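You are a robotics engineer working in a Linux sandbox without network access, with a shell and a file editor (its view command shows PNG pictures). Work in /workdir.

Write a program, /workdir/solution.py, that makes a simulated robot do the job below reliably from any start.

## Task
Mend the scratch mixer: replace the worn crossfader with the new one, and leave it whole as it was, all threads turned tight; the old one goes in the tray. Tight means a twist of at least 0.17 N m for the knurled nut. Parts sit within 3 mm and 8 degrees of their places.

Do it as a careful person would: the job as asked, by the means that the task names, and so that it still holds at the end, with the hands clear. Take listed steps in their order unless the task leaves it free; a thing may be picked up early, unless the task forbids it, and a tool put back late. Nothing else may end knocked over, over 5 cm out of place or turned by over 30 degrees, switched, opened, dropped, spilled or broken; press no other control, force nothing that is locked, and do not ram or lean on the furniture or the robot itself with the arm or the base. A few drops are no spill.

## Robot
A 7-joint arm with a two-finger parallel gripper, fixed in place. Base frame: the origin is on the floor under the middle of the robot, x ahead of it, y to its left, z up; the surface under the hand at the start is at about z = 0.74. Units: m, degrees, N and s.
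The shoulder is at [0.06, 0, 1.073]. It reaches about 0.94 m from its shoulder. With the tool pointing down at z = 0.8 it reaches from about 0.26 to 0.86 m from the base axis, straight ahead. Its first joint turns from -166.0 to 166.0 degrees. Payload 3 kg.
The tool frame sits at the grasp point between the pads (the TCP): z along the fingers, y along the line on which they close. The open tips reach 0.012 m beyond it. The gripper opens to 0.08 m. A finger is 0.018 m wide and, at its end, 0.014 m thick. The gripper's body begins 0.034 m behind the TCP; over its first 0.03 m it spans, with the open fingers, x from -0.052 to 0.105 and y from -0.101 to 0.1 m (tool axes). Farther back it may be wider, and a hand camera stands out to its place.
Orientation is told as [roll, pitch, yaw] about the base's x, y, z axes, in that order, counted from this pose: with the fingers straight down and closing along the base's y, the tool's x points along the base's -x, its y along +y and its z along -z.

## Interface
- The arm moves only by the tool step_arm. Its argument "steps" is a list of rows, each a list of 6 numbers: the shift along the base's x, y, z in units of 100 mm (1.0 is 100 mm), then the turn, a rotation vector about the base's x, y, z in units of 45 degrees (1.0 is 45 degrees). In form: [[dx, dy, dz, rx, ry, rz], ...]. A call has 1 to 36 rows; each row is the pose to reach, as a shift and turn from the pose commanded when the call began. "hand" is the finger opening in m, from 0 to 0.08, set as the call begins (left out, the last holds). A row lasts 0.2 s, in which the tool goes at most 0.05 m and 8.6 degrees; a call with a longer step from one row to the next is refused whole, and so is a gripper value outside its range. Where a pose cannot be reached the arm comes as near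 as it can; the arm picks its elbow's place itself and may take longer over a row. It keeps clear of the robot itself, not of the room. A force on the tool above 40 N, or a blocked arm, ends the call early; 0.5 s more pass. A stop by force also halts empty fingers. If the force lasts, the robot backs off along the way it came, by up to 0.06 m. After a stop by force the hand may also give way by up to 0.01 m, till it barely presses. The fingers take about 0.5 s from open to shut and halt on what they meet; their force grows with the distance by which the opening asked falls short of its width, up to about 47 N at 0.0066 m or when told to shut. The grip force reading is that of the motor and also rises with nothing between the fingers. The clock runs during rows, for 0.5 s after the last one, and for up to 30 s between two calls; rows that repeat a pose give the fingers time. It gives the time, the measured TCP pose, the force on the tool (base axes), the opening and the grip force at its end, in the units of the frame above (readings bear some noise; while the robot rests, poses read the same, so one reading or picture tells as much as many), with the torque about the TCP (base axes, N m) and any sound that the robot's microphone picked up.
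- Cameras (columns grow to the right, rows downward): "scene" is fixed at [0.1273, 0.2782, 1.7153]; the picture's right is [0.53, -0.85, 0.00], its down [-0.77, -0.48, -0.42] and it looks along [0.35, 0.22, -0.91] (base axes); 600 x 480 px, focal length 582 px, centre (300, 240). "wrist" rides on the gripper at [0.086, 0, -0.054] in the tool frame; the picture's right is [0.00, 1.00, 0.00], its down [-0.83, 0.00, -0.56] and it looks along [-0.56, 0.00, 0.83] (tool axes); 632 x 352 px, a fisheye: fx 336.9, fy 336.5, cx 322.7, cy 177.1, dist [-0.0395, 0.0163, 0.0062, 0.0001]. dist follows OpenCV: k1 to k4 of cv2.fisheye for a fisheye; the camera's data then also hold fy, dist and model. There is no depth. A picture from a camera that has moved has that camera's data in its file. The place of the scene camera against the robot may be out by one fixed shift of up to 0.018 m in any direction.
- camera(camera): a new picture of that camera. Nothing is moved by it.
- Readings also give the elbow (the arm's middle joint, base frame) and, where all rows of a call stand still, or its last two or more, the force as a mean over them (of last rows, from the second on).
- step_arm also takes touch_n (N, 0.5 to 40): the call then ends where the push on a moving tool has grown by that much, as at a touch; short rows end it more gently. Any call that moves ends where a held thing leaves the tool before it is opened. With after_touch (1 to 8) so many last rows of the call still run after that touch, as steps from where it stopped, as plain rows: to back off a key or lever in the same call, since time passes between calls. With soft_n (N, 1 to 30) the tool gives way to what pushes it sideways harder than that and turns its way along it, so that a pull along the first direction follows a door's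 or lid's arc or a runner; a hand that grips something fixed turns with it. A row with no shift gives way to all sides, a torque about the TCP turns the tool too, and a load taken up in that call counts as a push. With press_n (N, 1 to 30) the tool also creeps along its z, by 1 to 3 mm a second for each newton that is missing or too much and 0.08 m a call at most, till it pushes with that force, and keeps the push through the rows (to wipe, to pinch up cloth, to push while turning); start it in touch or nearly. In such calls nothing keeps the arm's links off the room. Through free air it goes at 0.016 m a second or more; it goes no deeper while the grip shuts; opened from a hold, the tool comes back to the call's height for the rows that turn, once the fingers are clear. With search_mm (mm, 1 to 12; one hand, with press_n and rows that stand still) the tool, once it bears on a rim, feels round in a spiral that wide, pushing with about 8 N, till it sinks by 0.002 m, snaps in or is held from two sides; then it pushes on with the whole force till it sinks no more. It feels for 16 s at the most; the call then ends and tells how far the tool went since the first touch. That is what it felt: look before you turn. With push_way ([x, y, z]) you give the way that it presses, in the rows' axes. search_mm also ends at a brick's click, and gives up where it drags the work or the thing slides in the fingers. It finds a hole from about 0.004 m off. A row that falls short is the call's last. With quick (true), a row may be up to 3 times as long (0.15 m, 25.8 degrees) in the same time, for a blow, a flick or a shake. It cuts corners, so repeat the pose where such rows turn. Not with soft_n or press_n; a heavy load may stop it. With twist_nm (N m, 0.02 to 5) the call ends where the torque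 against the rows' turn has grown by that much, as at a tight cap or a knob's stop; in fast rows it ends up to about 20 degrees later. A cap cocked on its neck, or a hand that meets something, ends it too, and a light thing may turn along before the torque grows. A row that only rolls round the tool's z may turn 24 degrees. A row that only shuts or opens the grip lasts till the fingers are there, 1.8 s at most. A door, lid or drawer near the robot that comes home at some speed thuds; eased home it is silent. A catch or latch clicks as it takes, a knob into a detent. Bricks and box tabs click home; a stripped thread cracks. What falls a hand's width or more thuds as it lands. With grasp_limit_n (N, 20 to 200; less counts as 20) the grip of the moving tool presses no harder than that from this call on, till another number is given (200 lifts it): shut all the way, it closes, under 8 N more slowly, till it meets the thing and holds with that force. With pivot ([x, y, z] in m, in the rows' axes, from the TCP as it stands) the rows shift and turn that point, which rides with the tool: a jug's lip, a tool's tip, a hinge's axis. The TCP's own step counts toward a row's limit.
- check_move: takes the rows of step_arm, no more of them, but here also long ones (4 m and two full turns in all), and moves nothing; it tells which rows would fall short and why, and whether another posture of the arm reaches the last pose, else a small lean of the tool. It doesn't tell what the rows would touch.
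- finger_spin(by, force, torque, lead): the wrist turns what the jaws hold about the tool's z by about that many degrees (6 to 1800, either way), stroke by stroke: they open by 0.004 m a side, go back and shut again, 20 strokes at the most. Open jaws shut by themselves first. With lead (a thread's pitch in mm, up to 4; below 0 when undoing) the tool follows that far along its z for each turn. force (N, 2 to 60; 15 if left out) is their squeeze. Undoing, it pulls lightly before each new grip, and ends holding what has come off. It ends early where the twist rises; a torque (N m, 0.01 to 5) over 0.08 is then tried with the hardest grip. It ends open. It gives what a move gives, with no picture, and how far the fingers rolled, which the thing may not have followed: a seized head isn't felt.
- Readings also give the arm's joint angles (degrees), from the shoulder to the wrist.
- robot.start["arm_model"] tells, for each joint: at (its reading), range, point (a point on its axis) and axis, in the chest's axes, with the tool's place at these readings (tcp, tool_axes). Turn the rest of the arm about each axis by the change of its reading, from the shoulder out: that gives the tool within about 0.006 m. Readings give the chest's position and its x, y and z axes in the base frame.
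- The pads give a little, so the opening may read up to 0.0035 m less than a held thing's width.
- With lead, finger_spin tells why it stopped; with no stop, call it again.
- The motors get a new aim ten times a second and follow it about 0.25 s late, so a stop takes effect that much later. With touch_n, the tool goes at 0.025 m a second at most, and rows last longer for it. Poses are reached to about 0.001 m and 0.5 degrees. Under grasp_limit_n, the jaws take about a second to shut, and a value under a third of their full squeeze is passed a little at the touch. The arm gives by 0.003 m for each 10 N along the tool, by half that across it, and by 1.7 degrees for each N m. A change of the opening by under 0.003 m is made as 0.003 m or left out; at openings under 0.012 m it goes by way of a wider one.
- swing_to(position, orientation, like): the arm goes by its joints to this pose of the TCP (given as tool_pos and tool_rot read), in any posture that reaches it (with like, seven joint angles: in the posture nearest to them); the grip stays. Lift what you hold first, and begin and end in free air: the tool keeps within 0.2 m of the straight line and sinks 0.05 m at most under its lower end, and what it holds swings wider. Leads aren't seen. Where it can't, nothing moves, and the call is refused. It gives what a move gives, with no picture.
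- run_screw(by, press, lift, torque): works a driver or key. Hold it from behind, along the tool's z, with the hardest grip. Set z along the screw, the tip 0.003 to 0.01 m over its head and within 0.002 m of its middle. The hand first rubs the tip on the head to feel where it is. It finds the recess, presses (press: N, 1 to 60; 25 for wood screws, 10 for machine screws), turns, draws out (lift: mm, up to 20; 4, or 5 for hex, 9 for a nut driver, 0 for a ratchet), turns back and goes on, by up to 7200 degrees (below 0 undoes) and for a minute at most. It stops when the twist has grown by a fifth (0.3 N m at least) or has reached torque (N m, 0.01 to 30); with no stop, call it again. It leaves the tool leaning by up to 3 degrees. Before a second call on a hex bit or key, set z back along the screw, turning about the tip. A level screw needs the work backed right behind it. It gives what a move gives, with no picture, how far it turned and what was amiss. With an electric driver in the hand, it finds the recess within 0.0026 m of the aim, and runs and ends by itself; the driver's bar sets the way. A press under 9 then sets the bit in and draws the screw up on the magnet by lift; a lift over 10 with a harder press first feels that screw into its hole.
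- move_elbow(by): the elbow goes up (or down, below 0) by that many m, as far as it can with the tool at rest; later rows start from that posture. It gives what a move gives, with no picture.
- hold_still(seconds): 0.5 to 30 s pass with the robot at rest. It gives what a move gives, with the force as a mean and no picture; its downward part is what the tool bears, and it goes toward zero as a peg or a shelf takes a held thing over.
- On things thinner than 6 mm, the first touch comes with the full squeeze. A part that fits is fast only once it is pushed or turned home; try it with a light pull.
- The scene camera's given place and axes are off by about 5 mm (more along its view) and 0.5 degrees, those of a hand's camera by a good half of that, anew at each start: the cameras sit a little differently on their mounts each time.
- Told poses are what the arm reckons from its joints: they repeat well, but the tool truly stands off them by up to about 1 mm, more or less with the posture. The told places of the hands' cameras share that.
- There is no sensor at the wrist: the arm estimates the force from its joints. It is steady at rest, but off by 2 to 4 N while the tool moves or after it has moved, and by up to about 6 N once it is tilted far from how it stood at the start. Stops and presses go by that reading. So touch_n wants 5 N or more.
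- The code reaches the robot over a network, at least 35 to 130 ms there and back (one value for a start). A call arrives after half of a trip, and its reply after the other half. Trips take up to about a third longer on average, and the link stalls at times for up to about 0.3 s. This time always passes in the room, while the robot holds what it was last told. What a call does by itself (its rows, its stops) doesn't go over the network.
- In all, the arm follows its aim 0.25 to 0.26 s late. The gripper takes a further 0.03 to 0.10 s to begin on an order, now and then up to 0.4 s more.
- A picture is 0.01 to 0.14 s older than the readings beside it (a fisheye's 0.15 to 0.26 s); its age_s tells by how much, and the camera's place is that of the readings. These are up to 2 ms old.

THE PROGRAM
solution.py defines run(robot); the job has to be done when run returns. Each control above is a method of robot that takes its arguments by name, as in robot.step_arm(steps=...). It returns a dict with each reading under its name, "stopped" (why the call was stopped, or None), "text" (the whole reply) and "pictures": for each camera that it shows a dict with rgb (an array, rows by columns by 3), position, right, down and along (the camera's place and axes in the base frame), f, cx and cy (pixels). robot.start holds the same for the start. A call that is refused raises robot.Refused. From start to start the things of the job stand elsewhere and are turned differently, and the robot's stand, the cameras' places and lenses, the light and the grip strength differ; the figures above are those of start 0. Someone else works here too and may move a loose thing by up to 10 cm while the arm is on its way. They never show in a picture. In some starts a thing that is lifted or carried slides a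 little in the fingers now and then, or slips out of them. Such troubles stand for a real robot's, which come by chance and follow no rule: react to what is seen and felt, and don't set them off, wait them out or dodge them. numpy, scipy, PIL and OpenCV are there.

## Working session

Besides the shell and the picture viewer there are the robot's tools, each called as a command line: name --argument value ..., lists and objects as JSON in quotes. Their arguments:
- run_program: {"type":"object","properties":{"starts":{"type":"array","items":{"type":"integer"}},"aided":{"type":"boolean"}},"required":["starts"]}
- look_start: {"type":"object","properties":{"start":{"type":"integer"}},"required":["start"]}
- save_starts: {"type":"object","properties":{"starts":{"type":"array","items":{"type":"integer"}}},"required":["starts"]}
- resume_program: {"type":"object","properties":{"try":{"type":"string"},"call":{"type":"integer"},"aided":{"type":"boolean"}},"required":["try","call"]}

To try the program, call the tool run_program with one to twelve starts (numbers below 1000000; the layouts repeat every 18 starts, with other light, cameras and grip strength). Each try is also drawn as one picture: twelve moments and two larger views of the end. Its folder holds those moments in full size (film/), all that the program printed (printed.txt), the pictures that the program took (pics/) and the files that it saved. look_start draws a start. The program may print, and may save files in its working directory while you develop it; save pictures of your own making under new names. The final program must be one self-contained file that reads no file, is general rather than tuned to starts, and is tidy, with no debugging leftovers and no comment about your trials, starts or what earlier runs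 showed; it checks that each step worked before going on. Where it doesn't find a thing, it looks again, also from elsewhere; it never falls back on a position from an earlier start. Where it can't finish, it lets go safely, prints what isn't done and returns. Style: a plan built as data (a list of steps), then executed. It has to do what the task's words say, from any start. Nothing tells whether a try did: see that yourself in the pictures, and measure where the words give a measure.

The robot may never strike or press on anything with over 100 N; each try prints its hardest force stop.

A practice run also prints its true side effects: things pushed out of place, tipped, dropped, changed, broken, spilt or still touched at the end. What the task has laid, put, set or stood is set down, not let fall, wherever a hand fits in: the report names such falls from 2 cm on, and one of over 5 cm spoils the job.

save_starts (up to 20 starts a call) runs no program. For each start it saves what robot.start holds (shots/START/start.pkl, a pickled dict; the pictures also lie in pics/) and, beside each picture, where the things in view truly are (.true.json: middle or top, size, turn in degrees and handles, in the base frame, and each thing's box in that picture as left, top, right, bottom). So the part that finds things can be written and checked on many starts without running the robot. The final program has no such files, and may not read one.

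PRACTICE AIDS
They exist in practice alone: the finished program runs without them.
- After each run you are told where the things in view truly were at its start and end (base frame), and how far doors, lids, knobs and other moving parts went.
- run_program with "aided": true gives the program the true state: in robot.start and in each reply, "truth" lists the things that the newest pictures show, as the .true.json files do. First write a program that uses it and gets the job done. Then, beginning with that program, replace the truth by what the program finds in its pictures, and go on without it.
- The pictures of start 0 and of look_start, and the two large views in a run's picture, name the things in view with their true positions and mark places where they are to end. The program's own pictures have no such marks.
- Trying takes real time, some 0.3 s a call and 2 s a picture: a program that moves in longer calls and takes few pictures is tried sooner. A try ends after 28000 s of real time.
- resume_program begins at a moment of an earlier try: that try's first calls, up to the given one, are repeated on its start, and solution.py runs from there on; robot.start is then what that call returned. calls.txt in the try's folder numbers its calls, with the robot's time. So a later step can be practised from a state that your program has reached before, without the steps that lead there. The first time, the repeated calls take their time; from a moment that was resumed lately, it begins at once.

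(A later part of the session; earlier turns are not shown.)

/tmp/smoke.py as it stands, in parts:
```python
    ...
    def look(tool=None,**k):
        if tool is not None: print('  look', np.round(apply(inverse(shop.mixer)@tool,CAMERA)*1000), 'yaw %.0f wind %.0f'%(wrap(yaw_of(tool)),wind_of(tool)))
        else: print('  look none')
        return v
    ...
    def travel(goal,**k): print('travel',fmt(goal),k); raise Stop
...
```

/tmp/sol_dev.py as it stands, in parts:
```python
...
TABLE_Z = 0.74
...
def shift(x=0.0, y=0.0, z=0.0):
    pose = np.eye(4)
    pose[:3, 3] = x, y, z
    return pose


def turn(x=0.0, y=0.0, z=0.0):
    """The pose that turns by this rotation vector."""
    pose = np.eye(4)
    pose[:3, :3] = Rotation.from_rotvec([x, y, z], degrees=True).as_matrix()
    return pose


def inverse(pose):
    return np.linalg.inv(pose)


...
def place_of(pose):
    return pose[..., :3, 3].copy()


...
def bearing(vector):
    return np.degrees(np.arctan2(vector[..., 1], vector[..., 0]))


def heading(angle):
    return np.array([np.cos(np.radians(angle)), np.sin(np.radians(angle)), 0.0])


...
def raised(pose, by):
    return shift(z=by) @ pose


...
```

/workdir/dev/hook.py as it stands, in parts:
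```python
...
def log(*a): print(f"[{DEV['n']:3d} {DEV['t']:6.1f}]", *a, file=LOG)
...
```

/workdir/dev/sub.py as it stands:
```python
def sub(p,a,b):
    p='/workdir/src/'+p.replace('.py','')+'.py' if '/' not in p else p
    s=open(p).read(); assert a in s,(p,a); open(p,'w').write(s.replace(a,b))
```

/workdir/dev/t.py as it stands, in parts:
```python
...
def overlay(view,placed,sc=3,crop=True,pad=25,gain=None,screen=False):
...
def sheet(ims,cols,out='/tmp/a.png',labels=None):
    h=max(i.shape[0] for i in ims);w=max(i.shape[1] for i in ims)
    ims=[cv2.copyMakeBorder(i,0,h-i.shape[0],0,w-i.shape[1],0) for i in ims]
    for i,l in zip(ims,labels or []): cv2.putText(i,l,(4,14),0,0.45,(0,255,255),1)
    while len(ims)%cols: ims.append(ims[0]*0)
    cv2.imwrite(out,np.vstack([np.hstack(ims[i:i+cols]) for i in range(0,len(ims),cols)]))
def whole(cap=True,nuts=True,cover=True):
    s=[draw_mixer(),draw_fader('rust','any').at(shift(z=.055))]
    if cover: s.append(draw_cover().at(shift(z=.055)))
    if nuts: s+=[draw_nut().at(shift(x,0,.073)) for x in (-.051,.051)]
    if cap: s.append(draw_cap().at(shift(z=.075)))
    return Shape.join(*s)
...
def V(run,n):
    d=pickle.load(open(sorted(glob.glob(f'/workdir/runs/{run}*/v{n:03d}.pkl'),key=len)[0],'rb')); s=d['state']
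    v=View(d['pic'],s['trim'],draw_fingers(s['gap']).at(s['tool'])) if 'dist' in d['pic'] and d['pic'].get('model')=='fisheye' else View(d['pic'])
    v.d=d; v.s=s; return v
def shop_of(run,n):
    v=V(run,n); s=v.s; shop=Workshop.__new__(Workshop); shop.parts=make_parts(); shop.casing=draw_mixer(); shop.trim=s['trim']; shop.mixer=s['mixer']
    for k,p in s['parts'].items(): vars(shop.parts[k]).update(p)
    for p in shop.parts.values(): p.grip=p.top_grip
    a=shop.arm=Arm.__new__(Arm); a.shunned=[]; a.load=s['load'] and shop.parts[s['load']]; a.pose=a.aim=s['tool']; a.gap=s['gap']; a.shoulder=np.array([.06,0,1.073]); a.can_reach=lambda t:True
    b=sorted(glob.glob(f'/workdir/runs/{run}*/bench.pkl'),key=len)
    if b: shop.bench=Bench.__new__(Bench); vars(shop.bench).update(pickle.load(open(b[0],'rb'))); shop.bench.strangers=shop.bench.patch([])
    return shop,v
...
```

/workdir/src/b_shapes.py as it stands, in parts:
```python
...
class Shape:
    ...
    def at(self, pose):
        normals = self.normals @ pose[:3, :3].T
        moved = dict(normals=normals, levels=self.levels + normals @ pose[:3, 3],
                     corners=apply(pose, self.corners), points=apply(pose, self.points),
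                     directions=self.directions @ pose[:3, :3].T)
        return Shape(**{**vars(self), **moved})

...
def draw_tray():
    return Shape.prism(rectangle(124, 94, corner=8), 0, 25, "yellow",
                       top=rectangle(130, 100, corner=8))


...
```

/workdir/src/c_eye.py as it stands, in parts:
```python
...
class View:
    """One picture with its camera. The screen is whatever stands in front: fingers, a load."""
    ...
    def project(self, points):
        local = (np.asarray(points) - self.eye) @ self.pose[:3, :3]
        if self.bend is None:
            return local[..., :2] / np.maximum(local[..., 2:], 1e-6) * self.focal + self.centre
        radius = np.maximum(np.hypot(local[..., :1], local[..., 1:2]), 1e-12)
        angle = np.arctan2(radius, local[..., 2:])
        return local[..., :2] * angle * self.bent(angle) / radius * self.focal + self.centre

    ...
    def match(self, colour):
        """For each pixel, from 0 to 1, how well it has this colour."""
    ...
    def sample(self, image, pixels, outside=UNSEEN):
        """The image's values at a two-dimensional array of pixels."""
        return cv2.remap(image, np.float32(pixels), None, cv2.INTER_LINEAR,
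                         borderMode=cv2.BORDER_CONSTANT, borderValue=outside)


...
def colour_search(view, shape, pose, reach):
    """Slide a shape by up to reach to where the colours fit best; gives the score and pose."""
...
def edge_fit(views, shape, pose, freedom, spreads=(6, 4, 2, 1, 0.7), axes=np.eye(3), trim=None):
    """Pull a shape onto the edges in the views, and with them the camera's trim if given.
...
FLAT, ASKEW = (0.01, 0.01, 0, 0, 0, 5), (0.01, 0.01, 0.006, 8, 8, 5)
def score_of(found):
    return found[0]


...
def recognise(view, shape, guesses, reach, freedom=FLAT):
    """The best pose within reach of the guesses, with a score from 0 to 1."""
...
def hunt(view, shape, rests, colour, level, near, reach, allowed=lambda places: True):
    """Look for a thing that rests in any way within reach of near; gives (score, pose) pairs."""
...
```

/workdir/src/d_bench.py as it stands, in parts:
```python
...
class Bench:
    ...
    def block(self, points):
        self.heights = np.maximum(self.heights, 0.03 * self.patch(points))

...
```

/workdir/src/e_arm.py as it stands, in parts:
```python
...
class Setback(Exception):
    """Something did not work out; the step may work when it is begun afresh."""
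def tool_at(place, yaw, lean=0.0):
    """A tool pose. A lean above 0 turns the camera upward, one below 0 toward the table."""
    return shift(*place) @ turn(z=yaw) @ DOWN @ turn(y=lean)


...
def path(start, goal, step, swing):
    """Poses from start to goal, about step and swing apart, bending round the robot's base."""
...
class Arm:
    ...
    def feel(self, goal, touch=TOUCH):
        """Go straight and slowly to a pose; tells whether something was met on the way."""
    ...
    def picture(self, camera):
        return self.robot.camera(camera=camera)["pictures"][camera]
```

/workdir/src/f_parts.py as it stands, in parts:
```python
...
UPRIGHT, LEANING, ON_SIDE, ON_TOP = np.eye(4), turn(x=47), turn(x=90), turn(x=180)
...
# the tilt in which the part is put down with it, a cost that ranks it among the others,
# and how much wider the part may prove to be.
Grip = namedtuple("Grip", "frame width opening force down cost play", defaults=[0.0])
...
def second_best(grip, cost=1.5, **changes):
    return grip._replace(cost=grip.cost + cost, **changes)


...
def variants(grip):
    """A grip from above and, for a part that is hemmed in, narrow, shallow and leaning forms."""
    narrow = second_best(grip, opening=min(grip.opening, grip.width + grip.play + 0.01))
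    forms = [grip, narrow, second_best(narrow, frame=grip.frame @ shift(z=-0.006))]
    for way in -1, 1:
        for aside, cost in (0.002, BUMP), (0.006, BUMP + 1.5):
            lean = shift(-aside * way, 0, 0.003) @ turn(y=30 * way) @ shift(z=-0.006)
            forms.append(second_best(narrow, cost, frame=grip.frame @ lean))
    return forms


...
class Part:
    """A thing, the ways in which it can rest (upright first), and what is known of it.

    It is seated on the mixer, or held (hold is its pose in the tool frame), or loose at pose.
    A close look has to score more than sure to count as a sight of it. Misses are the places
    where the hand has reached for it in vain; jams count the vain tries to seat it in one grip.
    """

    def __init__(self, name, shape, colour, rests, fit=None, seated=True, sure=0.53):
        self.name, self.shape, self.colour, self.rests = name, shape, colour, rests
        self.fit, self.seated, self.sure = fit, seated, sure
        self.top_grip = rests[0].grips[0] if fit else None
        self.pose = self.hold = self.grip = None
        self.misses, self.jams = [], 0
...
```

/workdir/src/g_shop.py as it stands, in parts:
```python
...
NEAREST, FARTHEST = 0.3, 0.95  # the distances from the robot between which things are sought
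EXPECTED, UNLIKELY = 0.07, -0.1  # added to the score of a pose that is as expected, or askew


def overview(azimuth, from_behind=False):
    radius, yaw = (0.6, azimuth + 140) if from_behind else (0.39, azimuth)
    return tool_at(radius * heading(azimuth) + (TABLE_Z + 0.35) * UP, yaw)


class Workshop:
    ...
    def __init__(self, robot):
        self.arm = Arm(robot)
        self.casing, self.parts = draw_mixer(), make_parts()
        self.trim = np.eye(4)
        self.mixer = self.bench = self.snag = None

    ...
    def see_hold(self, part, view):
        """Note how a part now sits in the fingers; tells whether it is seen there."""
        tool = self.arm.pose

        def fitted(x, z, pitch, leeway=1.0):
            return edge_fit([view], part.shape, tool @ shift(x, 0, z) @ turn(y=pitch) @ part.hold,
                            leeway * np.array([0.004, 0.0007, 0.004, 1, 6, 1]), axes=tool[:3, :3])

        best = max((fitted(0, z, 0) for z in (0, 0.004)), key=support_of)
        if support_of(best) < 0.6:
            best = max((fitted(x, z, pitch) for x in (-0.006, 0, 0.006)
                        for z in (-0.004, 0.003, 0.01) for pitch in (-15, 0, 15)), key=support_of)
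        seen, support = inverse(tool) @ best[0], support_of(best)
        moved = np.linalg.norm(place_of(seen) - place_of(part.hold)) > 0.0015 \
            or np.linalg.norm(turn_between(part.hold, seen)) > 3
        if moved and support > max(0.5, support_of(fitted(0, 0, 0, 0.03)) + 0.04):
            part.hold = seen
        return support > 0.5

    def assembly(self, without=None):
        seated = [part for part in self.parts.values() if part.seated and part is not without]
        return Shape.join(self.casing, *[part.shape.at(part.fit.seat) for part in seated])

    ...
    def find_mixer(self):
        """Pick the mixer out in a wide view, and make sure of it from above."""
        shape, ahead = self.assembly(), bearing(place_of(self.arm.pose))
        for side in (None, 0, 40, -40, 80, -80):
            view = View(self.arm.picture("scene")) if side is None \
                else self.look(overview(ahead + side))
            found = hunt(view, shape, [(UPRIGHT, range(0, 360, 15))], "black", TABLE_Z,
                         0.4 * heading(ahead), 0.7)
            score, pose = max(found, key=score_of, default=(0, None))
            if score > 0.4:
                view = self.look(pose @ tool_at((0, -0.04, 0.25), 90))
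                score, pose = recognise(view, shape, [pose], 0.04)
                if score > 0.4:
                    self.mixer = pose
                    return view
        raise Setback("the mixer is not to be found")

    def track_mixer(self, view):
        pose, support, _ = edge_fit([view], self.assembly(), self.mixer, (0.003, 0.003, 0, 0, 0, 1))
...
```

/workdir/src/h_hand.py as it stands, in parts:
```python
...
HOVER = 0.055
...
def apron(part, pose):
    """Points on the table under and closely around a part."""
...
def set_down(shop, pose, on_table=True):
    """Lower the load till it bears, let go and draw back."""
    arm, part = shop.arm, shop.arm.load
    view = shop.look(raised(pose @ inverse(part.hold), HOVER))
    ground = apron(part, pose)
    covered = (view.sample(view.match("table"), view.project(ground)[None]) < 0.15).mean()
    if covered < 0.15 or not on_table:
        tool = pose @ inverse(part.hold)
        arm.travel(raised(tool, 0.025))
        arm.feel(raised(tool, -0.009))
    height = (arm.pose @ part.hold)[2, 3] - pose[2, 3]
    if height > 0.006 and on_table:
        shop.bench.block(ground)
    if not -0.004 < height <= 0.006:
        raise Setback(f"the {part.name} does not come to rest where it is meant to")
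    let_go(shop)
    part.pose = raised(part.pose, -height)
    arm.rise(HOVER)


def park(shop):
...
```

```bash
cd /workdir; for r in 131 133 138; do echo == $r; n=$(grep -n "does not come to rest" runs/068_start$r/log.txt | head -1 | cut -d: -f1); sed -n "$((n-22)),$((n+12))p" runs/068_start$r/log.txt | grep -v "check\|ELBOW\|move_elbow" | cut -c1-150; done
cat > /tmp/f.py <<'E'
exec(open('/workdir/dev/t.py').read())
ims=[]
for n in (20,21,22,23):
    shop,v=shop_of('068_start134',n); p=shop.parts['cap']
    pose=v.s['tool']@p.hold if n>20 else p.pose
    ims.append(overlay(v,p.shape.at(pose),sc=420,pad=50))
sheet(ims,4)
E
python3 /tmp/f.py
```

```text
== 131
[466  820.8]    x9  [630.1, 406.3, 865.0] [0.1, 29.9, 97.9] F [0.1, 1.4, -0.7] gap 39.7 J 27 54 22 67 -42 83 -39 
[467  820.8] chose cost 0.10 (best 0.10) (630.8 402.1 865.0 yaw -12.5 tilt 180.0) wind 90
[468  822.9]    x7 {'hand': 0.08} [630.5, 401.9, 864.9] [-0.1, -0.2, 167.6] F [-1.5, -0.7, 0.2] gap 79.5 J 0 50 44 88 -39 57 -111 
[469  822.9]    view 159 wrist
[469  822.9] sightings cap [('0.56', '(632.7 390.3 747.5 yaw -129.4 tilt 90.0)'), ('0.51', '(668.9 376.6 806.9 yaw -90.3 tilt 90.0)'), ('0.39', '(638.
[469  822.9] shows cap True 0.43 ['0.56', '0.51', '0.39', '0.47', '0.43', '0.47'] (632.7 390.3 747.5 yaw -129.4 tilt 90.0) 
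[469  822.9] none of cost 31.85
[470  822.9] chose cost 22.09 (best 22.09) (631.0 407.2 756.7 yaw -84.4 tilt 150.0) wind 18
[471  829.3]    x11 {'hand': 0.0335} [631.2, 406.8, 811.9] [-0.2, 29.8, 95.4] F [1.9, 0.5, 0.1] gap 33.6 J 29 60 20 65 -41 80 -37 
[472  829.3]    view 160 wrist
[472  829.3] shows cap False 0.38 [] (632.7 390.3 747.5 yaw -129.4 tilt 90.0) 
[473  830.5]    x2 {'hand': 0.0335} [631.1, 406.8, 811.8] [-0.2, 29.8, 95.5] F [1.8, 0.5, 0.2] gap 33.6 J 29 60 20 65 -41 80 -37 
[474  834.8]    x19 {'touch_n': 7} [630.1, 407.7, 756.5] [0.0, 30.2, 95.5] F [1.0, 2.0, -0.1] gap 33.6 J 30 66 18 61 -42 78 -36 
[475  836.0]    x1 {'hand': 0} [630.2, 407.7, 756.6] [0.0, 30.2, 95.5] F [1.0, 2.1, -0.1] gap 23.7 J 30 66 18 61 -42 78 -36 
[476  836.0]    view 161 wrist
[476  836.0] in hand cap True [0.46, 0.41, 0.43] off [-8.8  0.  -1.4] [  0.  -18.3  -0.1] 
[477  837.8]    x4 {'touch_n': 15} [631.2, 407.9, 765.2] [0.0, 30.2, 95.5] F [-0.2, -0.1, -0.9] gap 23.7 J 30 65 18 61 -41 78 -36 
[478  839.4]    x5  [630.8, 407.9, 811.5] [0.0, 30.2, 95.6] F [0.7, 0.6, -0.6] gap 23.7 J 28 60 21 64 -42 82 -37 
[479  839.4] chose cost 0.90 (best 0.90) (498.1 -1.9 758.5 yaw 90.0 tilt 124.0) wind -135
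[480  846.0]    x24  [498.0, 4.1, 811.5] [0.1, 48.2, -89.8] F [0.2, 0.2, -0.6] gap 23.7 J -20 21 6 136 58 54 26 
[481  846.0]    view 162 wrist
[481  846.0] in hand cap True [0.38, 0.39, 0.38] off [-12.7   0.   -8.5] [ 0.1 -5.9 -0.1] 
[481  846.0] !!!!! SETBACK the cap does not come to rest where it is meant to
[482  847.9]    x5  [497.7, 3.7, 864.9] [0.0, 48.2, -89.8] F [-0.2, -0.4, -1.7] gap 23.7 J -20 13 6 139 55 58 31 
[483  847.9] chose cost 1.26 (best 1.26) (658.1 98.1 758.5 yaw 90.0 tilt 124.0) wind -143
[484  852.2]    x11  [657.5, 112.9, 810.6] [-0.2, 36.2, -90.4] F [0.7, 0.6, -0.3] gap 23.7 J -5 35 9 111 48 42 53 
[485  852.2]    view 163 wrist
[485  852.2] in hand cap True [0.38, 0.8, 0.39] off [-12.7   0.   -8.5] [ 0.1 -5.9 -0.1] 
[485  852.2] !!!!! SETBACK the cap does not come to rest where it is meant to
[486  854.0]    x5  [658.0, 113.2, 864.8] [-0.3, 36.2, -90.4] F [0.1, 0.4, -1.9] gap 23.7 J -5 28 9 113 46 46 57 
[487  854.0] chose cost 1.82 (best 1.82) (460.4 -264.3 758.5 yaw -105.0 tilt 124.0) wind 60
[488  860.0]    x19  [457.0, -278.7, 809.9] [0.2, 36.0, 74.9] F [1.8, 0.4, -1.2] gap 23.7 J -23 20 -5 136 -70 35 -39 
[489  860.0]    view 164 wrist
[489  860.0] in hand cap True [0.39, 0.9, 0.36] off [-12.7   0.   -8.5] [ 0.1 -5.9 -0.1] 
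[489  860.0] !!!!! SETBACK the cap does not come to rest where it is meant to
== 133
[259  439.5]    x5 {'hand': 0.08} [681.8, 63.3, 864.9] [0.0, 0.1, 95.5] F [-0.1, 1.3, 2.2] gap 80.0 J -28 35 36 109 -29 45 -71 
[260  439.5]    view 83 wrist
[260  439.5] sightings cap [('0.46', '(683.6 63.5 751.9 yaw -169.8 tilt 90.0)'), ('0.39', '(671.2 112.9 751.9 yaw -167.1 tilt 90.0)')]
[260  439.5] shows cap True 0.58 ['0.46', '0.39', '0.39', '0.53', '0.30'] (672.0 108.5 761.5 yaw -167.2 tilt 135.4) 
[260  439.5] none of cost 49.83
[261  439.5] chose cost 10.01 (best 10.01) (670.6 112.1 768.0 yaw 101.6 tilt 163.8) wind -132
[262  446.9]    x16 {'hand': 0.038} [670.5, 112.4, 822.8] [4.5, -15.5, -78.3] F [2.2, 1.9, 1.1] gap 37.7 J 21 32 -9 113 -20 31 108 
[263  446.9]    view 84 wrist
[263  446.9] shows cap False 0.25 [] (672.0 108.5 761.5 yaw -167.2 tilt 135.4) 
[264  448.0]    x2 {'hand': 0.038} [670.5, 112.5, 823.0] [4.6, -15.5, -78.3] F [2.4, 2.0, 1.2] gap 37.7 J 21 32 -9 113 -20 31 108 
[265  452.4]    x19 {'touch_n': 7} [670.9, 111.4, 768.3] [4.6, -15.5, -78.3] F [0.7, 0.9, 2.9] gap 37.7 J 29 40 -17 112 -11 25 103 
[266  454.0]    x1 {'hand': 0} [671.0, 111.5, 768.3] [4.6, -15.5, -78.3] F [0.5, 0.7, 3.1] gap 13.2 J 29 40 -17 112 -11 25 103 
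[267  454.0]    view 85 wrist
[267  454.0] in hand cap True [0.52, 0.41, 0.28] off [5.6 0.4 9. ] [1.  0.2 0.2] 
[268  455.8]    x4 {'touch_n': 15} [670.9, 111.2, 776.8] [4.5, -15.5, -78.3] F [1.9, 2.9, -1.2] gap 13.2 J 29 39 -17 112 -11 25 103 
[269  457.4]    x5  [670.6, 111.5, 823.4] [4.6, -15.5, -78.3] F [0.4, 0.6, 0.4] gap 13.2 J 30 33 -18 114 -11 30 102 
[270  457.4] chose cost 0.49 (best 0.49) (489.1 138.2 758.4 yaw 105.0 tilt 124.0) wind -136
[271  464.4]    x26  [482.3, 165.9, 819.7] [0.9, 29.8, 105.0] F [1.8, 2.7, 1.7] gap 13.2 J 12 18 15 136 -50 46 -34 
[272  464.4]    view 86 wrist
[272  464.4] in hand cap True [0.46, 0.16, 0.48] off [ 3.7  0.4 20.8] [  1.  -16.    0.2] 
[273  467.9]    x10  [481.6, 175.7, 801.0] [1.2, 46.5, 105.3] F [0.2, -1.1, 19.4] gap 13.5 J 20 27 15 128 -57 63 -23 
[274  469.0]    x13 {'touch_n': 7} [482.0, 173.6, 798.2] [1.3, 47.0, 105.1] F [0.3, 3.0, 0.4] gap 13.5 J 20 28 15 128 -58 64 -23 stopped in row 3: TOU
[274  469.0] !!!!! SETBACK the cap does not come to rest where it is meant to
[275  470.8]    x6  [482.2, 173.7, 865.0] [1.4, 47.1, 105.2] F [1.1, 1.0, 0.6] gap 13.5 J 19 18 17 131 -52 67 -30 
[276  470.8] chose cost 1.86 (best 1.86) (433.2 239.9 758.4 yaw 135.0 tilt 124.0) wind -119
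[277  474.3]    x8  [407.5, 266.4, 824.3] [1.5, 46.8, 135.4] F [-0.3, 2.3, 4.1] gap 13.5 J 27 19 23 139 -69 59 -26 
[278  474.3]    view 87 wrist
[278  474.3] in hand cap False [0.2, 0.13, 0.2] off [ 3.7  0.4 20.8] [  1.  -16.    0.2] 
[278  474.3] !!!!! SETBACK the cap does not come to rest where it is meant to
[279  476.1]    x4  [407.6, 266.2, 865.5] [1.5, 46.8, 135.4] F [0.9, 1.5, 1.4] gap 13.5 J 27 12 24 141 -64 60 -32 
[280  476.1] chose cost 2.23 (best 2.23) (429.1 78.2 758.4 yaw 105.0 tilt 124.0) wind -130
[281  479.9]    x10  [421.0, 114.6, 825.0] [1.3, 46.6, 105.4] F [1.1, 2.6, 2.4] gap 13.5 J 17 14 15 145 -59 58 -22 
[282  479.9]    view 88 wrist
[282  479.9] in hand cap False [0.24, 0.15, 0.23] off [ 3.7  0.4 20.8] [  1.  -16.    0.2] 
[282  479.9] !!!!! SETBACK the cap does not come to rest where it is meant to
== 138
[209  366.3]    x8 {'hand': 0.08} [418.3, 164.4, 865.2] [0.1, 0.3, 66.3] F [-2.5, 0.6, 0.8] gap 80.0 J 44 -1 -20 157 -1 24 -40 
[210  366.3]    view 55 wrist
[210  366.3] sightings right nut [('0.53', '(418.4 164.7 755.0 yaw 8.4 tilt 180.0)')]
[210  366.3] shows right nut True 0.54 ['0.53', '0.44', '0.44'] (418.4 164.7 755.0 yaw 30.1 tilt 179.8) 
[211  366.3] chose cost 0.63 (best 0.63) (421.2 159.9 758.5 yaw 120.1 tilt 123.8) wind -126
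[212  371.4]    x14 {'hand': 0.045} [421.3, 159.5, 813.5] [0.2, 56.1, -59.8] F [-1.9, 0.2, -0.7] gap 45.0 J 30 24 -24 137 62 73 14 
[213  371.4]    view 56 wrist
[213  371.4] shows right nut True 0.79 [] (418.5 165.6 755.0 yaw 30.1 tilt 179.8) 
[214  372.5]    x2 {'hand': 0.045} [420.6, 160.9, 813.4] [0.2, 56.0, -59.8] F [-1.9, -0.5, -0.8] gap 45.0 J 30 24 -24 137 62 73 15 
[215  376.9]    x19 {'touch_n': 7} [421.6, 161.2, 758.8] [-0.1, 56.5, -60.0] F [-2.8, 0.8, -0.7] gap 45.0 J 27 34 -21 133 67 72 9 
[216  378.2]    x1 {'hand': 0} [421.5, 161.3, 758.8] [-0.1, 56.5, -60.0] F [-2.8, 1.0, -0.7] gap 23.4 J 27 34 -21 133 67 72 9 
[217  378.2]    view 57 wrist
[217  378.2] in hand right nut True [0.96, 0.96, 0.73] off [ 0.4 -0.2 -1.6] [0.  0.1 0. ] 
[218  379.7]    x4 {'touch_n': 15} [421.6, 161.1, 767.1] [-0.1, 56.5, -60.0] F [-3.7, 0.6, -2.5] gap 23.4 J 28 33 -21 134 66 72 10 
[219  381.2]    x5  [421.7, 160.8, 813.0] [-0.1, 56.5, -60.0] F [-1.2, 0.0, -3.1] gap 23.4 J 28 25 -23 137 62 73 15 
[220  381.2] chose cost 3.78 (best 3.78) (381.5 176.5 758.5 yaw 105.0 tilt 124.0) wind -145
[221  387.4]    x16  [376.2, 195.7, 811.0] [-0.1, -33.9, -74.8] F [-0.6, 1.8, 4.4] gap 23.4 J 131 65 -70 147 51 50 86 
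[223  389.9]    x2  [376.7, 195.8, 811.3] [-0.1, -33.9, -75.3] F [-1.2, 2.9, 4.0] gap 23.4 J 118 38 -65 150 13 35 114 
[224  389.9]    view 58 wrist
[224  389.9] in hand right nut True [0.8, 0.8, 0.71] off [-1.1 -0.1 -0.6] [ 0.2 -0.1  0.2] 
[224  389.9] !!!!! SETBACK the right nut does not come to rest where it is meant to
[225  391.5]    x5  [376.5, 195.6, 864.5] [-0.1, -34.0, -75.3] F [0.1, 2.8, 3.5] gap 23.4 J 133 46 -80 150 24 45 101 
[226  391.5] chose cost 7.36 (best 7.36) (559.6 215.6 758.5 yaw 90.0 tilt 124.0) wind -156
[227  395.7]    x11  [560.1, 237.2, 811.7] [0.1, -34.2, -89.9] F [0.4, 1.9, 4.5] gap 23.4 J 89 60 -60 110 26 58 106 
[229  397.8]    x2  [559.3, 236.7, 811.4] [0.0, -33.8, -89.9] F [-0.2, 3.4, 4.7] gap 23.4 J 79 49 -49 111 10 53 117 
[230  397.8]    view 59 wrist
[230  397.8] in hand right nut True [0.71, 0.83, 0.83] off [-1.1 -0.1 -0.6] [ 0.2 -0.1  0.2] 
[231  399.1]    x3  [559.5, 236.6, 781.3] [-0.2, -33.9, -89.3] F [-1.8, 2.5, 4.8] gap 23.4 J 82 56 -52 110 19 52 112 
[233  401.0]    x2  [559.5, 237.7, 781.9] [0.1, -34.1, -89.8] F [-1.3, 2.1, 4.5] gap 23.4 J 79 54 -49 110 14 52 116 
```

View /tmp/a.png

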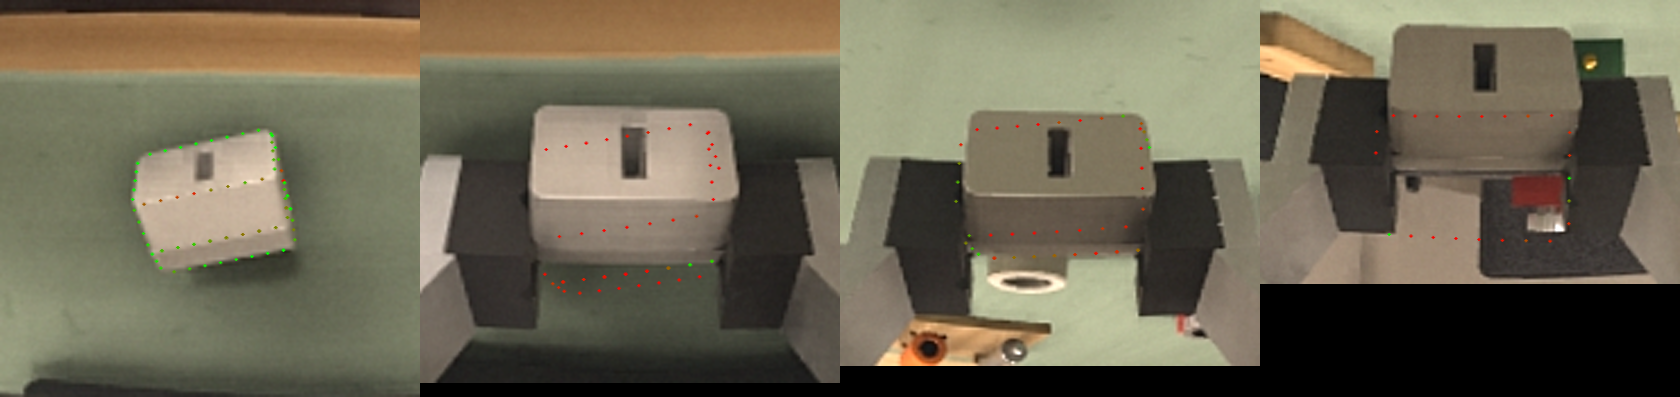

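```bash
cd /workdir; cp -r src old/src_068; cat > /tmp/e.py <<'E'
exec(open('dev/sub.py').read())
sub('g_shop','''def overview(azimuth, from_behind=False):
    radius''','''def overview(azimuth, from_behind=False):
    azimuth = np.clip(azimuth, -WIDEST, WIDEST)
    radius''')
sub('g_shop','''EXPECTED, UNLIKELY =''','''WIDEST = 75  # farther to the side than this, a drawn-in arm winds itself up
EXPECTED, UNLIKELY =''')
sub('g_shop','''        self.trim = np.eye(4)
        self.mixer = self.bench''','''        self.trim, self.ahead = np.eye(4), bearing(place_of(self.arm.pose))
        self.mixer = self.bench''')
sub('g_shop','''        """Pick the mixer out in a wide view, and make sure of it from above."""
        shape, ahead = self.assembly(), bearing(place_of(self.arm.pose))
        for side in (None, 0, 40, -40, 80, -80):
            view = View(self.arm.picture("scene")) if side is None \\
                else self.look(overview(ahead + side))
            found = hunt(view, shape, [(UPRIGHT, range(0, 360, 15))], "black", TABLE_Z,
                         0.4 * heading(ahead), 0.7)
            score, pose = max(found, key=score_of, default=(0, None))
            if score > 0.4:
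                view = self.look(pose @ tool_at((0, -0.04, 0.25), 90))
                score, pose = recognise(view, shape, [pose], 0.04)
                if score > 0.4:
                    self.mixer = pose
                    return view
''','''        """Pick the mixer out in a wide view, and make sure of it from above.

        The camera may sit off its told place, so the mixer need not seem to stand on the table.
        """
        shape = self.assembly()
        for side in (None, 0, -40, 40, -80):
            view = View(self.arm.picture("scene")) if side is None \\
                else self.look(overview(self.ahead + side))
            found = hunt(view, shape, [(UPRIGHT, range(0, 360, 15))], "black", TABLE_Z,
                         0.4 * heading(self.ahead), 0.7)
            score, pose = max(found, key=score_of, default=(0, None))
            if score > 0.35:
                view = self.look(pose @ tool_at((0, -0.04, 0.25), 90))
                if score_of(recognise(view, shape, [pose], 0.04, ASKEW)) > 0.4:
                    self.mixer = recognise(view, shape, [pose], 0.04)[1]
                    return view
''')
sub('g_shop','''        """Note how a part now sits in the fingers; tells whether it is seen there."""
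        tool = self.arm.pose
''','''        """Note how a part now sits in the fingers; tells whether it is seen there.

        One that may have turned as the fingers shut is taken on trust, and put down as picked up.
        """
        tool = self.arm.pose
        if part.grip.play:
            return True
''')
sub('f_parts','''            forms.append(second_best(narrow, cost, frame=grip.frame @ lean))''','''            forms.append(second_best(narrow, cost, frame=grip.frame @ lean,
                                     play=max(grip.play, 0.001)))''')
sub('f_parts','''# and how much wider the part may prove to be.''','''# and, where the part may turn as the fingers shut, how much wider it may prove to be.''')
sub('f_parts','''jams count the vain tries to seat it in one grip.''','''jams count the vain tries to place it in one grip.''')
sub('h_hand','''    """Lower the load till it bears, let go and draw back."""
    arm, part = shop.arm, shop.arm.load
    view = shop.look(raised(pose @ inverse(part.hold), HOVER))
    ground = apron(part, pose)
    covered = (view.sample(view.match("table"), view.project(ground)[None]) < 0.15).mean()
    if covered < 0.15 or not on_table:
        tool = pose @ inverse(part.hold)
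        arm.travel(raised(tool, 0.025))
        arm.feel(raised(tool, -0.009))
    height = (arm.pose @ part.hold)[2, 3] - pose[2, 3]
    if height > 0.006 and on_table:
        shop.bench.block(ground)
    if not -0.004 < height <= 0.006:
        raise Setback(f"the {part.name} does not come to rest where it is meant to")
''','''    """Lower the load till it bears, let go and draw back.

    Every vain try casts more doubt on how it is held, and leaves more to the sense of touch.
    """
    arm, part = shop.arm, shop.arm.load
    view = shop.look(raised(pose @ inverse(part.hold), HOVER))
    ground, doubt = apron(part, pose), min(0.006 * part.jams, 0.024)
    covered = (view.sample(view.match("table"), view.project(ground)[None]) < 0.15).mean()
    if covered < 0.15 * max(1, part.jams) or not on_table:
        tool = pose @ inverse(part.hold)
        arm.travel(raised(tool, 0.025 + doubt))
        arm.feel(raised(tool, -0.009 - doubt))
    height = (arm.pose @ part.hold)[2, 3] - pose[2, 3]
    if not -0.004 - doubt < height <= 0.006 + doubt:
        part.jams += 1
        if height > 0 and on_table:
            shop.bench.block(ground)
        raise Setback(f"the {part.name} does not come to rest where it is meant to")
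''')
E
python3 /tmp/e.py; cat /tmp/smoke.py | head -60; cat /tmp/g.py | head -40
```

```text
exec(open('/workdir/dev/t.py').read())
import types
for run in '066_start1026','064_start121':
    shop,v=shop_of(run,35); shop.arm.load=None; shop.arm.cruise=CRUISE_Z; shop.snag=None
    for s in shop.things(): shop.bench.forget(s)
    shop.bench.note_strangers()
    def look(tool=None,**k):
        if tool is not None: print('  look', np.round(apply(inverse(shop.mixer)@tool,CAMERA)*1000), 'yaw %.0f wind %.0f'%(wrap(yaw_of(tool)),wind_of(tool)))
        else: print('  look none')
        return v
    shop.look=look
    part=shop.parts['left nut']; part.pose=shop.seat_of(part); t=time.time()
    for view,near,reach in shop.searches(part): print(np.round(apply(inverse(shop.mixer),near)*1000),reach,len(shop.sightings(part,view,near,reach)))
    print(time.time()-t)
    shop.look_at(np.array([.501,.507,.752]),CRUISE_Z)
    part=shop.parts['cap']; part.seated=False
    class Stop(Exception): pass
    def travel(goal,**k): print('travel',fmt(goal),k); raise Stop
    shop.arm.travel=travel; t=time.time()
    try: take(shop,part,[f for g in part.rests[0].grips for f in variants(g)],36)
    except Stop: print(time.time()-t)
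    shop.arm.load=part; part.grip=part.rests[0].grips[5]; part.hold=inverse(part.grip.frame); t=time.time()
    print(fmt(free_spot(shop,part.top_grip)),time.time()-t)
    part=shop.parts['worn fader']; shop.arm.load=part; part.hold=inverse(part.grip.frame); print(fmt(spot_in_tray(shop)))
    shop.note_snag(); shop.note_snag()
exec(open('/workdir/dev/t.py').read())
for run in '066_start1026','064_start122':
  shop,v=shop_of(run,35); shop.arm.load=None; shop.arm.cruise=CRUISE_Z
  for s in shop.things(): shop.bench.forget(s)
  for name in 'left nut','cap':
    part=shop.parts[name]; part.seated=False
    for wall,(n,t) in {'left':((-1,0),(-.095,.076)),'back':((0,1),(0,.186)),'front':((0,-1),(0,-.034)),'right':((1,0),(.095,.0))}.items():
      if name=='cap' and wall in('front','right'): continue
      for ri,rest in enumerate(part.rests):
        if ri==3: continue
        out=[]
        for yaw in (0,45,90,270) if ri not in (0,3) else (0,45,):
            pose=resting_poses(part.shape,[(rest.tilt,[yaw])],(0,0),0)[0]
            c=part.shape.at(pose).corners[:,:2]@np.array(n)
            pose=shop.mixer@shift(*(np.array(t)+np.array(n)*(0.001-c.min())))@pose
            part.pose=pose
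            level=abs(rest.tilt[2,2])>.99
            spins = range(0, 360, 20 if part.is_nut() else 180) if level else [0]
            ch=[(s,gi,vi,f) for s in spins for gi,g in enumerate(rest.grips) for vi,f in enumerate(variants(g))]
            tools=[pose@turn(z=s)@f.frame for s,_,_,f in ch]
            costs=shop.awkwardness(tools,[c[3].opening for c in ch],part)+[c[3].cost for c in ch]
            i=costs.argmin()
            # exact penetration into the casing
            P=apply(inverse(shop.mixer)@tools[i],underside(ch[i][3].opening))
            dep=np.minimum.reduce([.095-abs(P[:,0]),.110-abs(P[:,1]-.076),.055-P[:,2]]).max()
            out.append('%d:%.0f v%d%s %+.0f'%(yaw,costs[i],ch[i][2],'a' if ch[i][3].play else '',dep*1000))
        print(run[-4:],name,wall,ri,*out,sep='  ')
```

```bash
cd /workdir; cat > /tmp/f.py <<'E'
exec(open('/workdir/dev/t.py').read())
import os
from multiprocessing import Pool
shape=whole()
def job(d):
    run=os.path.basename(d)
    try: v1=V(run,1); v=V(run,2)
    except Exception as e: return None
    if v1.bend is not None: return None
    found=hunt(v1,shape,[(UPRIGHT,range(0,360,15))],'black',TABLE_Z,0.4*heading(bearing(v1.s['tool'][:3,3])),0.7)
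    found.sort(key=score_of,reverse=True)
    if not found: return (run,0,0,0,0,0)
    s,p=found[0]
    a=recognise(v,shape,[p],0.04,ASKEW); f=recognise(v,shape,[p],0.04)
    return run,s,found[1][0] if len(found)>1 else 0,a[0],f[0],(a[1][2,3]-.74)*1000 if a[1] is not None else 0
ds=[d for d in sorted(glob.glob('runs/0[3-6]*_start*')) if os.path.exists(d+'/v002.pkl')]
print(len(ds))
with Pool(4) as P: R=[r for r in P.map(job,ds[-130:]) if r]
A=np.array([r[1:] for r in R])
for i,n in enumerate(['scene','second','askew','flat','dz']): print(n,np.percentile(A[:,i],[0,2,10,50,90,100]).round(2))
print(sorted(R,key=lambda r:r[3])[:4])
E
nproc; time OMP_NUM_THREADS=1 python3 /tmp/f.py
for k in "mixer " ; do grep -h "\] mixer " runs/06*/log.txt | awk '{for(i=1;i<=NF;i++) if($i=="mixer") print $(i+1)}' | sort -n | head -20 | tr '\n' ' '; done; echo; grep -h "shows tray" runs/0[56]*/log.txt | sed 's/.*shows//' | cut -c1-50 | sort -k3 -n | head -8
```

```text
2
135
scene [0.35 0.68 0.74 0.8  0.85 0.89]
second [0.14 0.14 0.16 0.22 0.39 0.81]
askew [0.63 0.65 0.68 0.74 0.81 0.84]
flat [0.39 0.41 0.51 0.68 0.76 0.81]
dz [-8.46 -5.86 -4.63 -0.58  4.24  9.48]
[('048_start13', 0.7777693091692579, 0.24760251698961844, 0.633566790596009, 0.5300175991241689, np.float64(-3.3106956112178842)), ('059_start100', 0.7950703680243109, 0.2929338571892295, 0.6358198444012568, 0.625654907268364, np.float64(-1.0235374792771923)), ('064_start128', 0.8042352365870357, 0.2474915905775967, 0.643517918242496, 0.6331495138002704, np.float64(-0.2990053342709631)), ('061_start111', 0.7724511039776523, 0.18862143770223636, 0.6549432136467204, 0.6181901193034431, np.float64(1.726488395741188))]
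0.47 0.49 0.52 0.53 0.53 0.54 0.54 0.55 0.55 0.56 0.56 0.56 0.58 0.58 0.59 0.6 0.62 0.62 0.63 0.63 
 tray False 0.00 [] (875.0 112.7 740.0 yaw -5.5 ti
 tray False 0.00 [] (875.0 112.7 740.0 yaw -5.5 ti
 tray True 0.00 ['0.58'] (618.6 605.1 740.0 yaw 80
 tray True 0.27 ['0.43'] (516.6 669.8 740.0 yaw 97
 tray True 0.34 ['0.34'] (556.2 657.9 740.0 yaw 90
 tray True 0.35 ['0.35'] (668.2 558.7 740.0 yaw 87
 tray True 0.35 ['0.42'] (820.0 50.1 740.0 yaw 51.
 tray True 0.36 ['0.36'] (668.2 559.8 740.0 yaw 86
real	3m6.741s
user	6m2.334s
sys	0m3.629s
```

```bash
cd /workdir; python3 /tmp/smoke.py | tail -8; for d in runs/06[0-8]*; do [ -f $d/printed.txt ] && grep -v "^t=\|^Done\|^DROP\|dropped$\|^untwist" $d/printed.txt | sed "s/^/$(basename $d | cut -c1-3) /"; done | sed 's/: .*steps farther.*/: refused/' | awk '{$1=""; print}' | sort | uniq -c | sort -rn | head -50
```

```text
  look [ 517. -445.  404.] yaw -45 wind -45
[ 748. -260. -740.] 0.4 0
13.014454126358032
  look [-84. -92. 179.] yaw 90 wind -0
travel 536.60 189.92 809.00 yaw -120.57 tilt 179.90 {'hand': 0.0357}
0.03078484535217285
535.93 190.83 740.00 yaw -15.00 tilt 0.00 0.9687130451202393
643.95 553.79 758.53 yaw -134.92 tilt 12.00
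     28  pull off the cap: the cap does not come to rest where it is meant to
     25  undo the left nut: the fingers missed the left nut
     22  stand the new fader up: the new fader slipped out of the fingers
     22  let go: the cap does not come to rest where it is meant to
     13  roll: the fingers missed the cover
     13  pull off the cap: the cap is not to be found
     13  pull off the cap: the cap is no longer where it was
     13  lift off the cover: the cover slipped out of the fingers
     13  find the mixer, the tray and the new fader: the arm did not get where it was sent
     12  ~~~~~~~~~~~~~~~~^^^^^^^^^
     12  ~~~~~~~~~~~^^^^^^^^^^^^^^^^^^^^^^^^^^^^^^^^^^^^^^^^^^^^^^^^^^^^^^^^^^^^^^^^^^^^^^^^^^^^^^^^^^^^^^^^^^^^^^^^^^^^
     12  ~~~~~^^^^^^^^^^^^
     12  view = View(self.arm.picture("scene")) if side is None \
     12  pickle.dump(dict(pic=r, state=_state(DEV['shop']), truth=DEV['truth']), open('v%03d.pkl' % DEV['views'], 'wb'))
     12  if after: after(r, *a, **k)
     12  _pickle.PicklingError: Can't pickle <class '<run_path>.Shape'>: import of module '<run_path>' failed
     12  File "solution.py", line 1842, in _pic
     12  File "solution.py", line 1834, in w
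     12  1170, in find_mixer
     12 
     11  put the worn fader in the tray: the worn fader slipped out of the fingers
     10  undo the left nut: the left nut is not to be found
      9  undo the right nut: the right nut slipped out of the fingers
      9  put the cover back: the cover is no longer where it was
      8  push the cap on: the cap is no longer where it was
      7  undo the left nut: the left nut is no longer where it was
      6  undo the left nut: the left nut slipped out of the fingers
      6  put the cover back: the cover slipped out of the fingers
      6  pull off the cap: the cap slipped out of the fingers
      4  push the cap on: the cap slipped out of the fingers
      4  Not done: pull off the cap; undo the right nut; undo the left nut
      3  undo the left nut: the fingers met something on their way to the left nut
      3  put the worn fader in the tray: the fingers met something on their way to the worn fader
      3  push the cap on: the fingers met something on their way to the cap
      3  pull off the cap: the fingers met something on their way to the cap
      3  plug in the new fader: the new fader slipped out of the fingers
      2  undo the right nut: the right nut is held fast
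      2  undo the left nut: the left nut is not rightly between the fingers
      2  stand the new fader up: the new fader is no longer where it was
      2  roll: the cover is no longer where it was
      2  pull off the cap: the fingers missed the cap
      2  pull off the cap: the cap is not rightly between the fingers
      2  laid 3
      2  do the left nut up tight: the left nut slipped out of the fingers
      2  Not done: undo the left nut; lift off the cover; put the worn fader in the tray; plug in the new fader; put the cover back; do the left nut up tight; do the right nut up tight; push the cap on; take the hand away
      1  undo the right nut: the right nut is not rightly between the fingers
      1  undo the right nut: the right nut is not on its seat
      1  undo the right nut: the right nut does not come to rest where it is meant to
      1  undo the right nut: the fingers met something on their way to the right nut
      1  take the hand away True
```

```bash
cd /workdir; python3 - <<'E'
import glob,re
rows=[]
for f in sorted(glob.glob('runs/0[56]*/log.txt')):
    step='';view=0
    for l in open(f):
        if '=====' in l: step=l.split('=====')[1].strip()
        m=re.search(r'view (\d+)',l)
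        if m: view=int(m[1])
        m=re.search(r'\] mixer ([\d.]+)',l)
        if m: rows.append((float(m[1]),f.split('/')[1],step,view))
rows.sort()
print(len(rows))
for r in rows[:16]: print(r)
rows=[]
for f in sorted(glob.glob('runs/0[56]*/log.txt')):
    step='';view=0
    for l in open(f):
        if '=====' in l: step=l.split('=====')[1].strip()
        m=re.search(r'view (\d+)',l)
        if m: view=int(m[1])
        m=re.search(r'shows tray (\w+) ([\d.]+) (\[.*?\]) (.*)',l)
        if m: rows.append((max([float(m[2])+.07]+[float(x) for x in eval(m[3])]),m[1],f.split('/')[1],step[:12],view,m[4][:30]))
rows.sort(); print(len(rows))
for r in rows[:20]: print(r)
E
```

```text
743
(0.47, '064_start128', 'lift off the cover', 42)
(0.49, '064_start122', 'lift off the cover', 43)
(0.52, '064_start129', 'lift off the cover', 47)
(0.53, '063_start114', 'lift off the cover', 49)
(0.53, '064_start124', 'lift off the cover', 42)
(0.54, '064_start124', 'lift off the cover', 40)
(0.54, '064_start126', 'lift off the cover', 40)
(0.55, '064_start123', 'undo the right nut', 20)
(0.55, '064_start124', 'lift off the cover', 44)
(0.56, '063_start114', 'lift off the cover', 47)
(0.56, '064_start123', 'undo the right nut', 21)
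(0.56, '064_start127', 'lift off the cover', 36)
(0.58, '053_start95', 'undo the left nut', 37)
(0.58, '053_start97', 'put the worn fader in the tray', 51)
(0.58, '055_start93', 'lift off the cover', 1)
(0.58, '064_start122', 'put the cover back', 60)
91
(0.07, 'False', '063_start119', 'find the mix', 13, '(875.0 112.7 740.0 yaw -5.5 ti')
(0.07, 'False', '063_start119', 'find the mix', 17, '(875.0 112.7 740.0 yaw -5.5 ti')
(0.41000000000000003, 'True', '068_start134', 'find the mix', 13, '(556.2 657.9 740.0 yaw 90.1 ti')
(0.42, 'True', '059_start100', 'find the mix', 13, '(820.0 50.1 740.0 yaw 51.7 til')
(0.42, 'True', '064_start123', 'put the worn', 45, '(668.2 558.7 740.0 yaw 87.8 ti')
(0.43, 'True', '064_start123', 'find the mix', 13, '(668.2 559.8 740.0 yaw 86.9 ti')
(0.43, 'True', '064_start127', 'put the worn', 56, '(516.6 669.8 740.0 yaw 97.7 ti')
(0.46, 'True', '053_start98', 'put the worn', 47, '(557.1 660.7 740.0 yaw 90.7 ti')
(0.46, 'True', '068_start138', 'find the mix', 13, '(499.2 658.3 740.0 yaw 92.0 ti')
(0.47000000000000003, 'True', '064_start129', 'put the worn', 52, '(541.2 657.0 740.0 yaw 92.3 ti')
(0.48, 'True', '059_start100', 'put the worn', 59, '(819.3 49.3 740.0 yaw 51.6 til')
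(0.49, 'True', '063_start120', 'find the mix', 13, '(499.3 661.0 740.0 yaw 92.4 ti')
(0.5, 'True', '059_start102', 'put the worn', 51, '(500.6 660.4 740.0 yaw 92.4 ti')
(0.5, 'True', '063_start115', 'put the worn', 54, '(626.1 587.4 740.0 yaw 97.8 ti')
(0.5, 'True', '063_start116', 'put the worn', 79, '(556.6 660.8 740.0 yaw 90.4 ti')
(0.5, 'True', '063_start120', 'put the worn', 44, '(500.6 660.6 740.0 yaw 92.3 ti')
(0.5, 'True', '063_start120', 'put the worn', 90, '(512.7 661.6 740.0 yaw 91.7 ti')
(0.5, 'True', '064_start121', 'put the worn', 46, '(641.0 561.5 740.0 yaw 93.3 ti')
(0.5, 'True', '064_start125', 'put the worn', 39, '(481.5 623.8 740.0 yaw 77.5 ti')
(0.51, 'True', '063_start118', 'put the worn', 42, '(819.8 49.5 740.0 yaw 51.8 til')
```

```bash
cd /workdir; grep -n -A12 "def draw_tray" src/b_shapes.py; cat > /tmp/f.py <<'E'
exec(open('/workdir/dev/t.py').read())
ims=[]
for run,n,xy,yaw in [('068_start134',13,(.5562,.6579),90.1),('059_start100',13,(.82,.0501),51.7),('064_start123',45,(.6682,.5587),87.8),('053_start98',47,(.5571,.6607),90.7)]:
    v=V(run,n); sh=draw_tray(); p=shift(*xy,TABLE_Z)@turn(z=yaw)
    q,sup,_=edge_fit([v],sh,p,FLAT); print(run,sup,colour_search(v,sh,q,0)[0], v.eye.round(3), v.s['load'])
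    ims.append(overlay(v,sh.at(q),sc=520,pad=30))
    ims.append(cv2.resize(cv2.cvtColor(np.uint8(v.match('yellow')*255),cv2.COLOR_GRAY2BGR),(520,290)))
for run,n in ('064_start128',42),('064_start123',20):
    shop,v=shop_of(run,n)
    ims.append(overlay(v,shop.assembly().at(shop.mixer),sc=520,crop=False))
sheet(ims,4)
E
python3 /tmp/f.py
```

```text
146:def draw_tray():
147-    return Shape.prism(rectangle(124, 94, corner=8), 0, 25, "yellow",
148-                       top=rectangle(130, 100, corner=8))
149-
150-
151-def draw_holder():
152-    return Shape.join(Shape.prism(rectangle(100, 45), 0, 14, "wood"),
153-                      *[Shape.marking(circle(6, x), 14, -1) for x in (-22, 22)])
154-
155-
156-def draw_fingers(gap):
157-    """Both fingers in the tool frame, drawn a little large."""
158-    tip = rectangle(20, 18, y=500 * gap + 8.5)
068_start134 0.5232526741954228 0.4160305899805938 [0.566 0.571 0.924] None
059_start100 0.3689398532831172 0.8911110487125437 [ 0.751 -0.022  0.921] None
064_start123 0.3701450031963615 0.6181131865869521 [0.615 0.435 0.919] worn fader
053_start98 0.5338118270151043 0.5430952278208973 [0.602 0.62  0.92 ] worn fader
```

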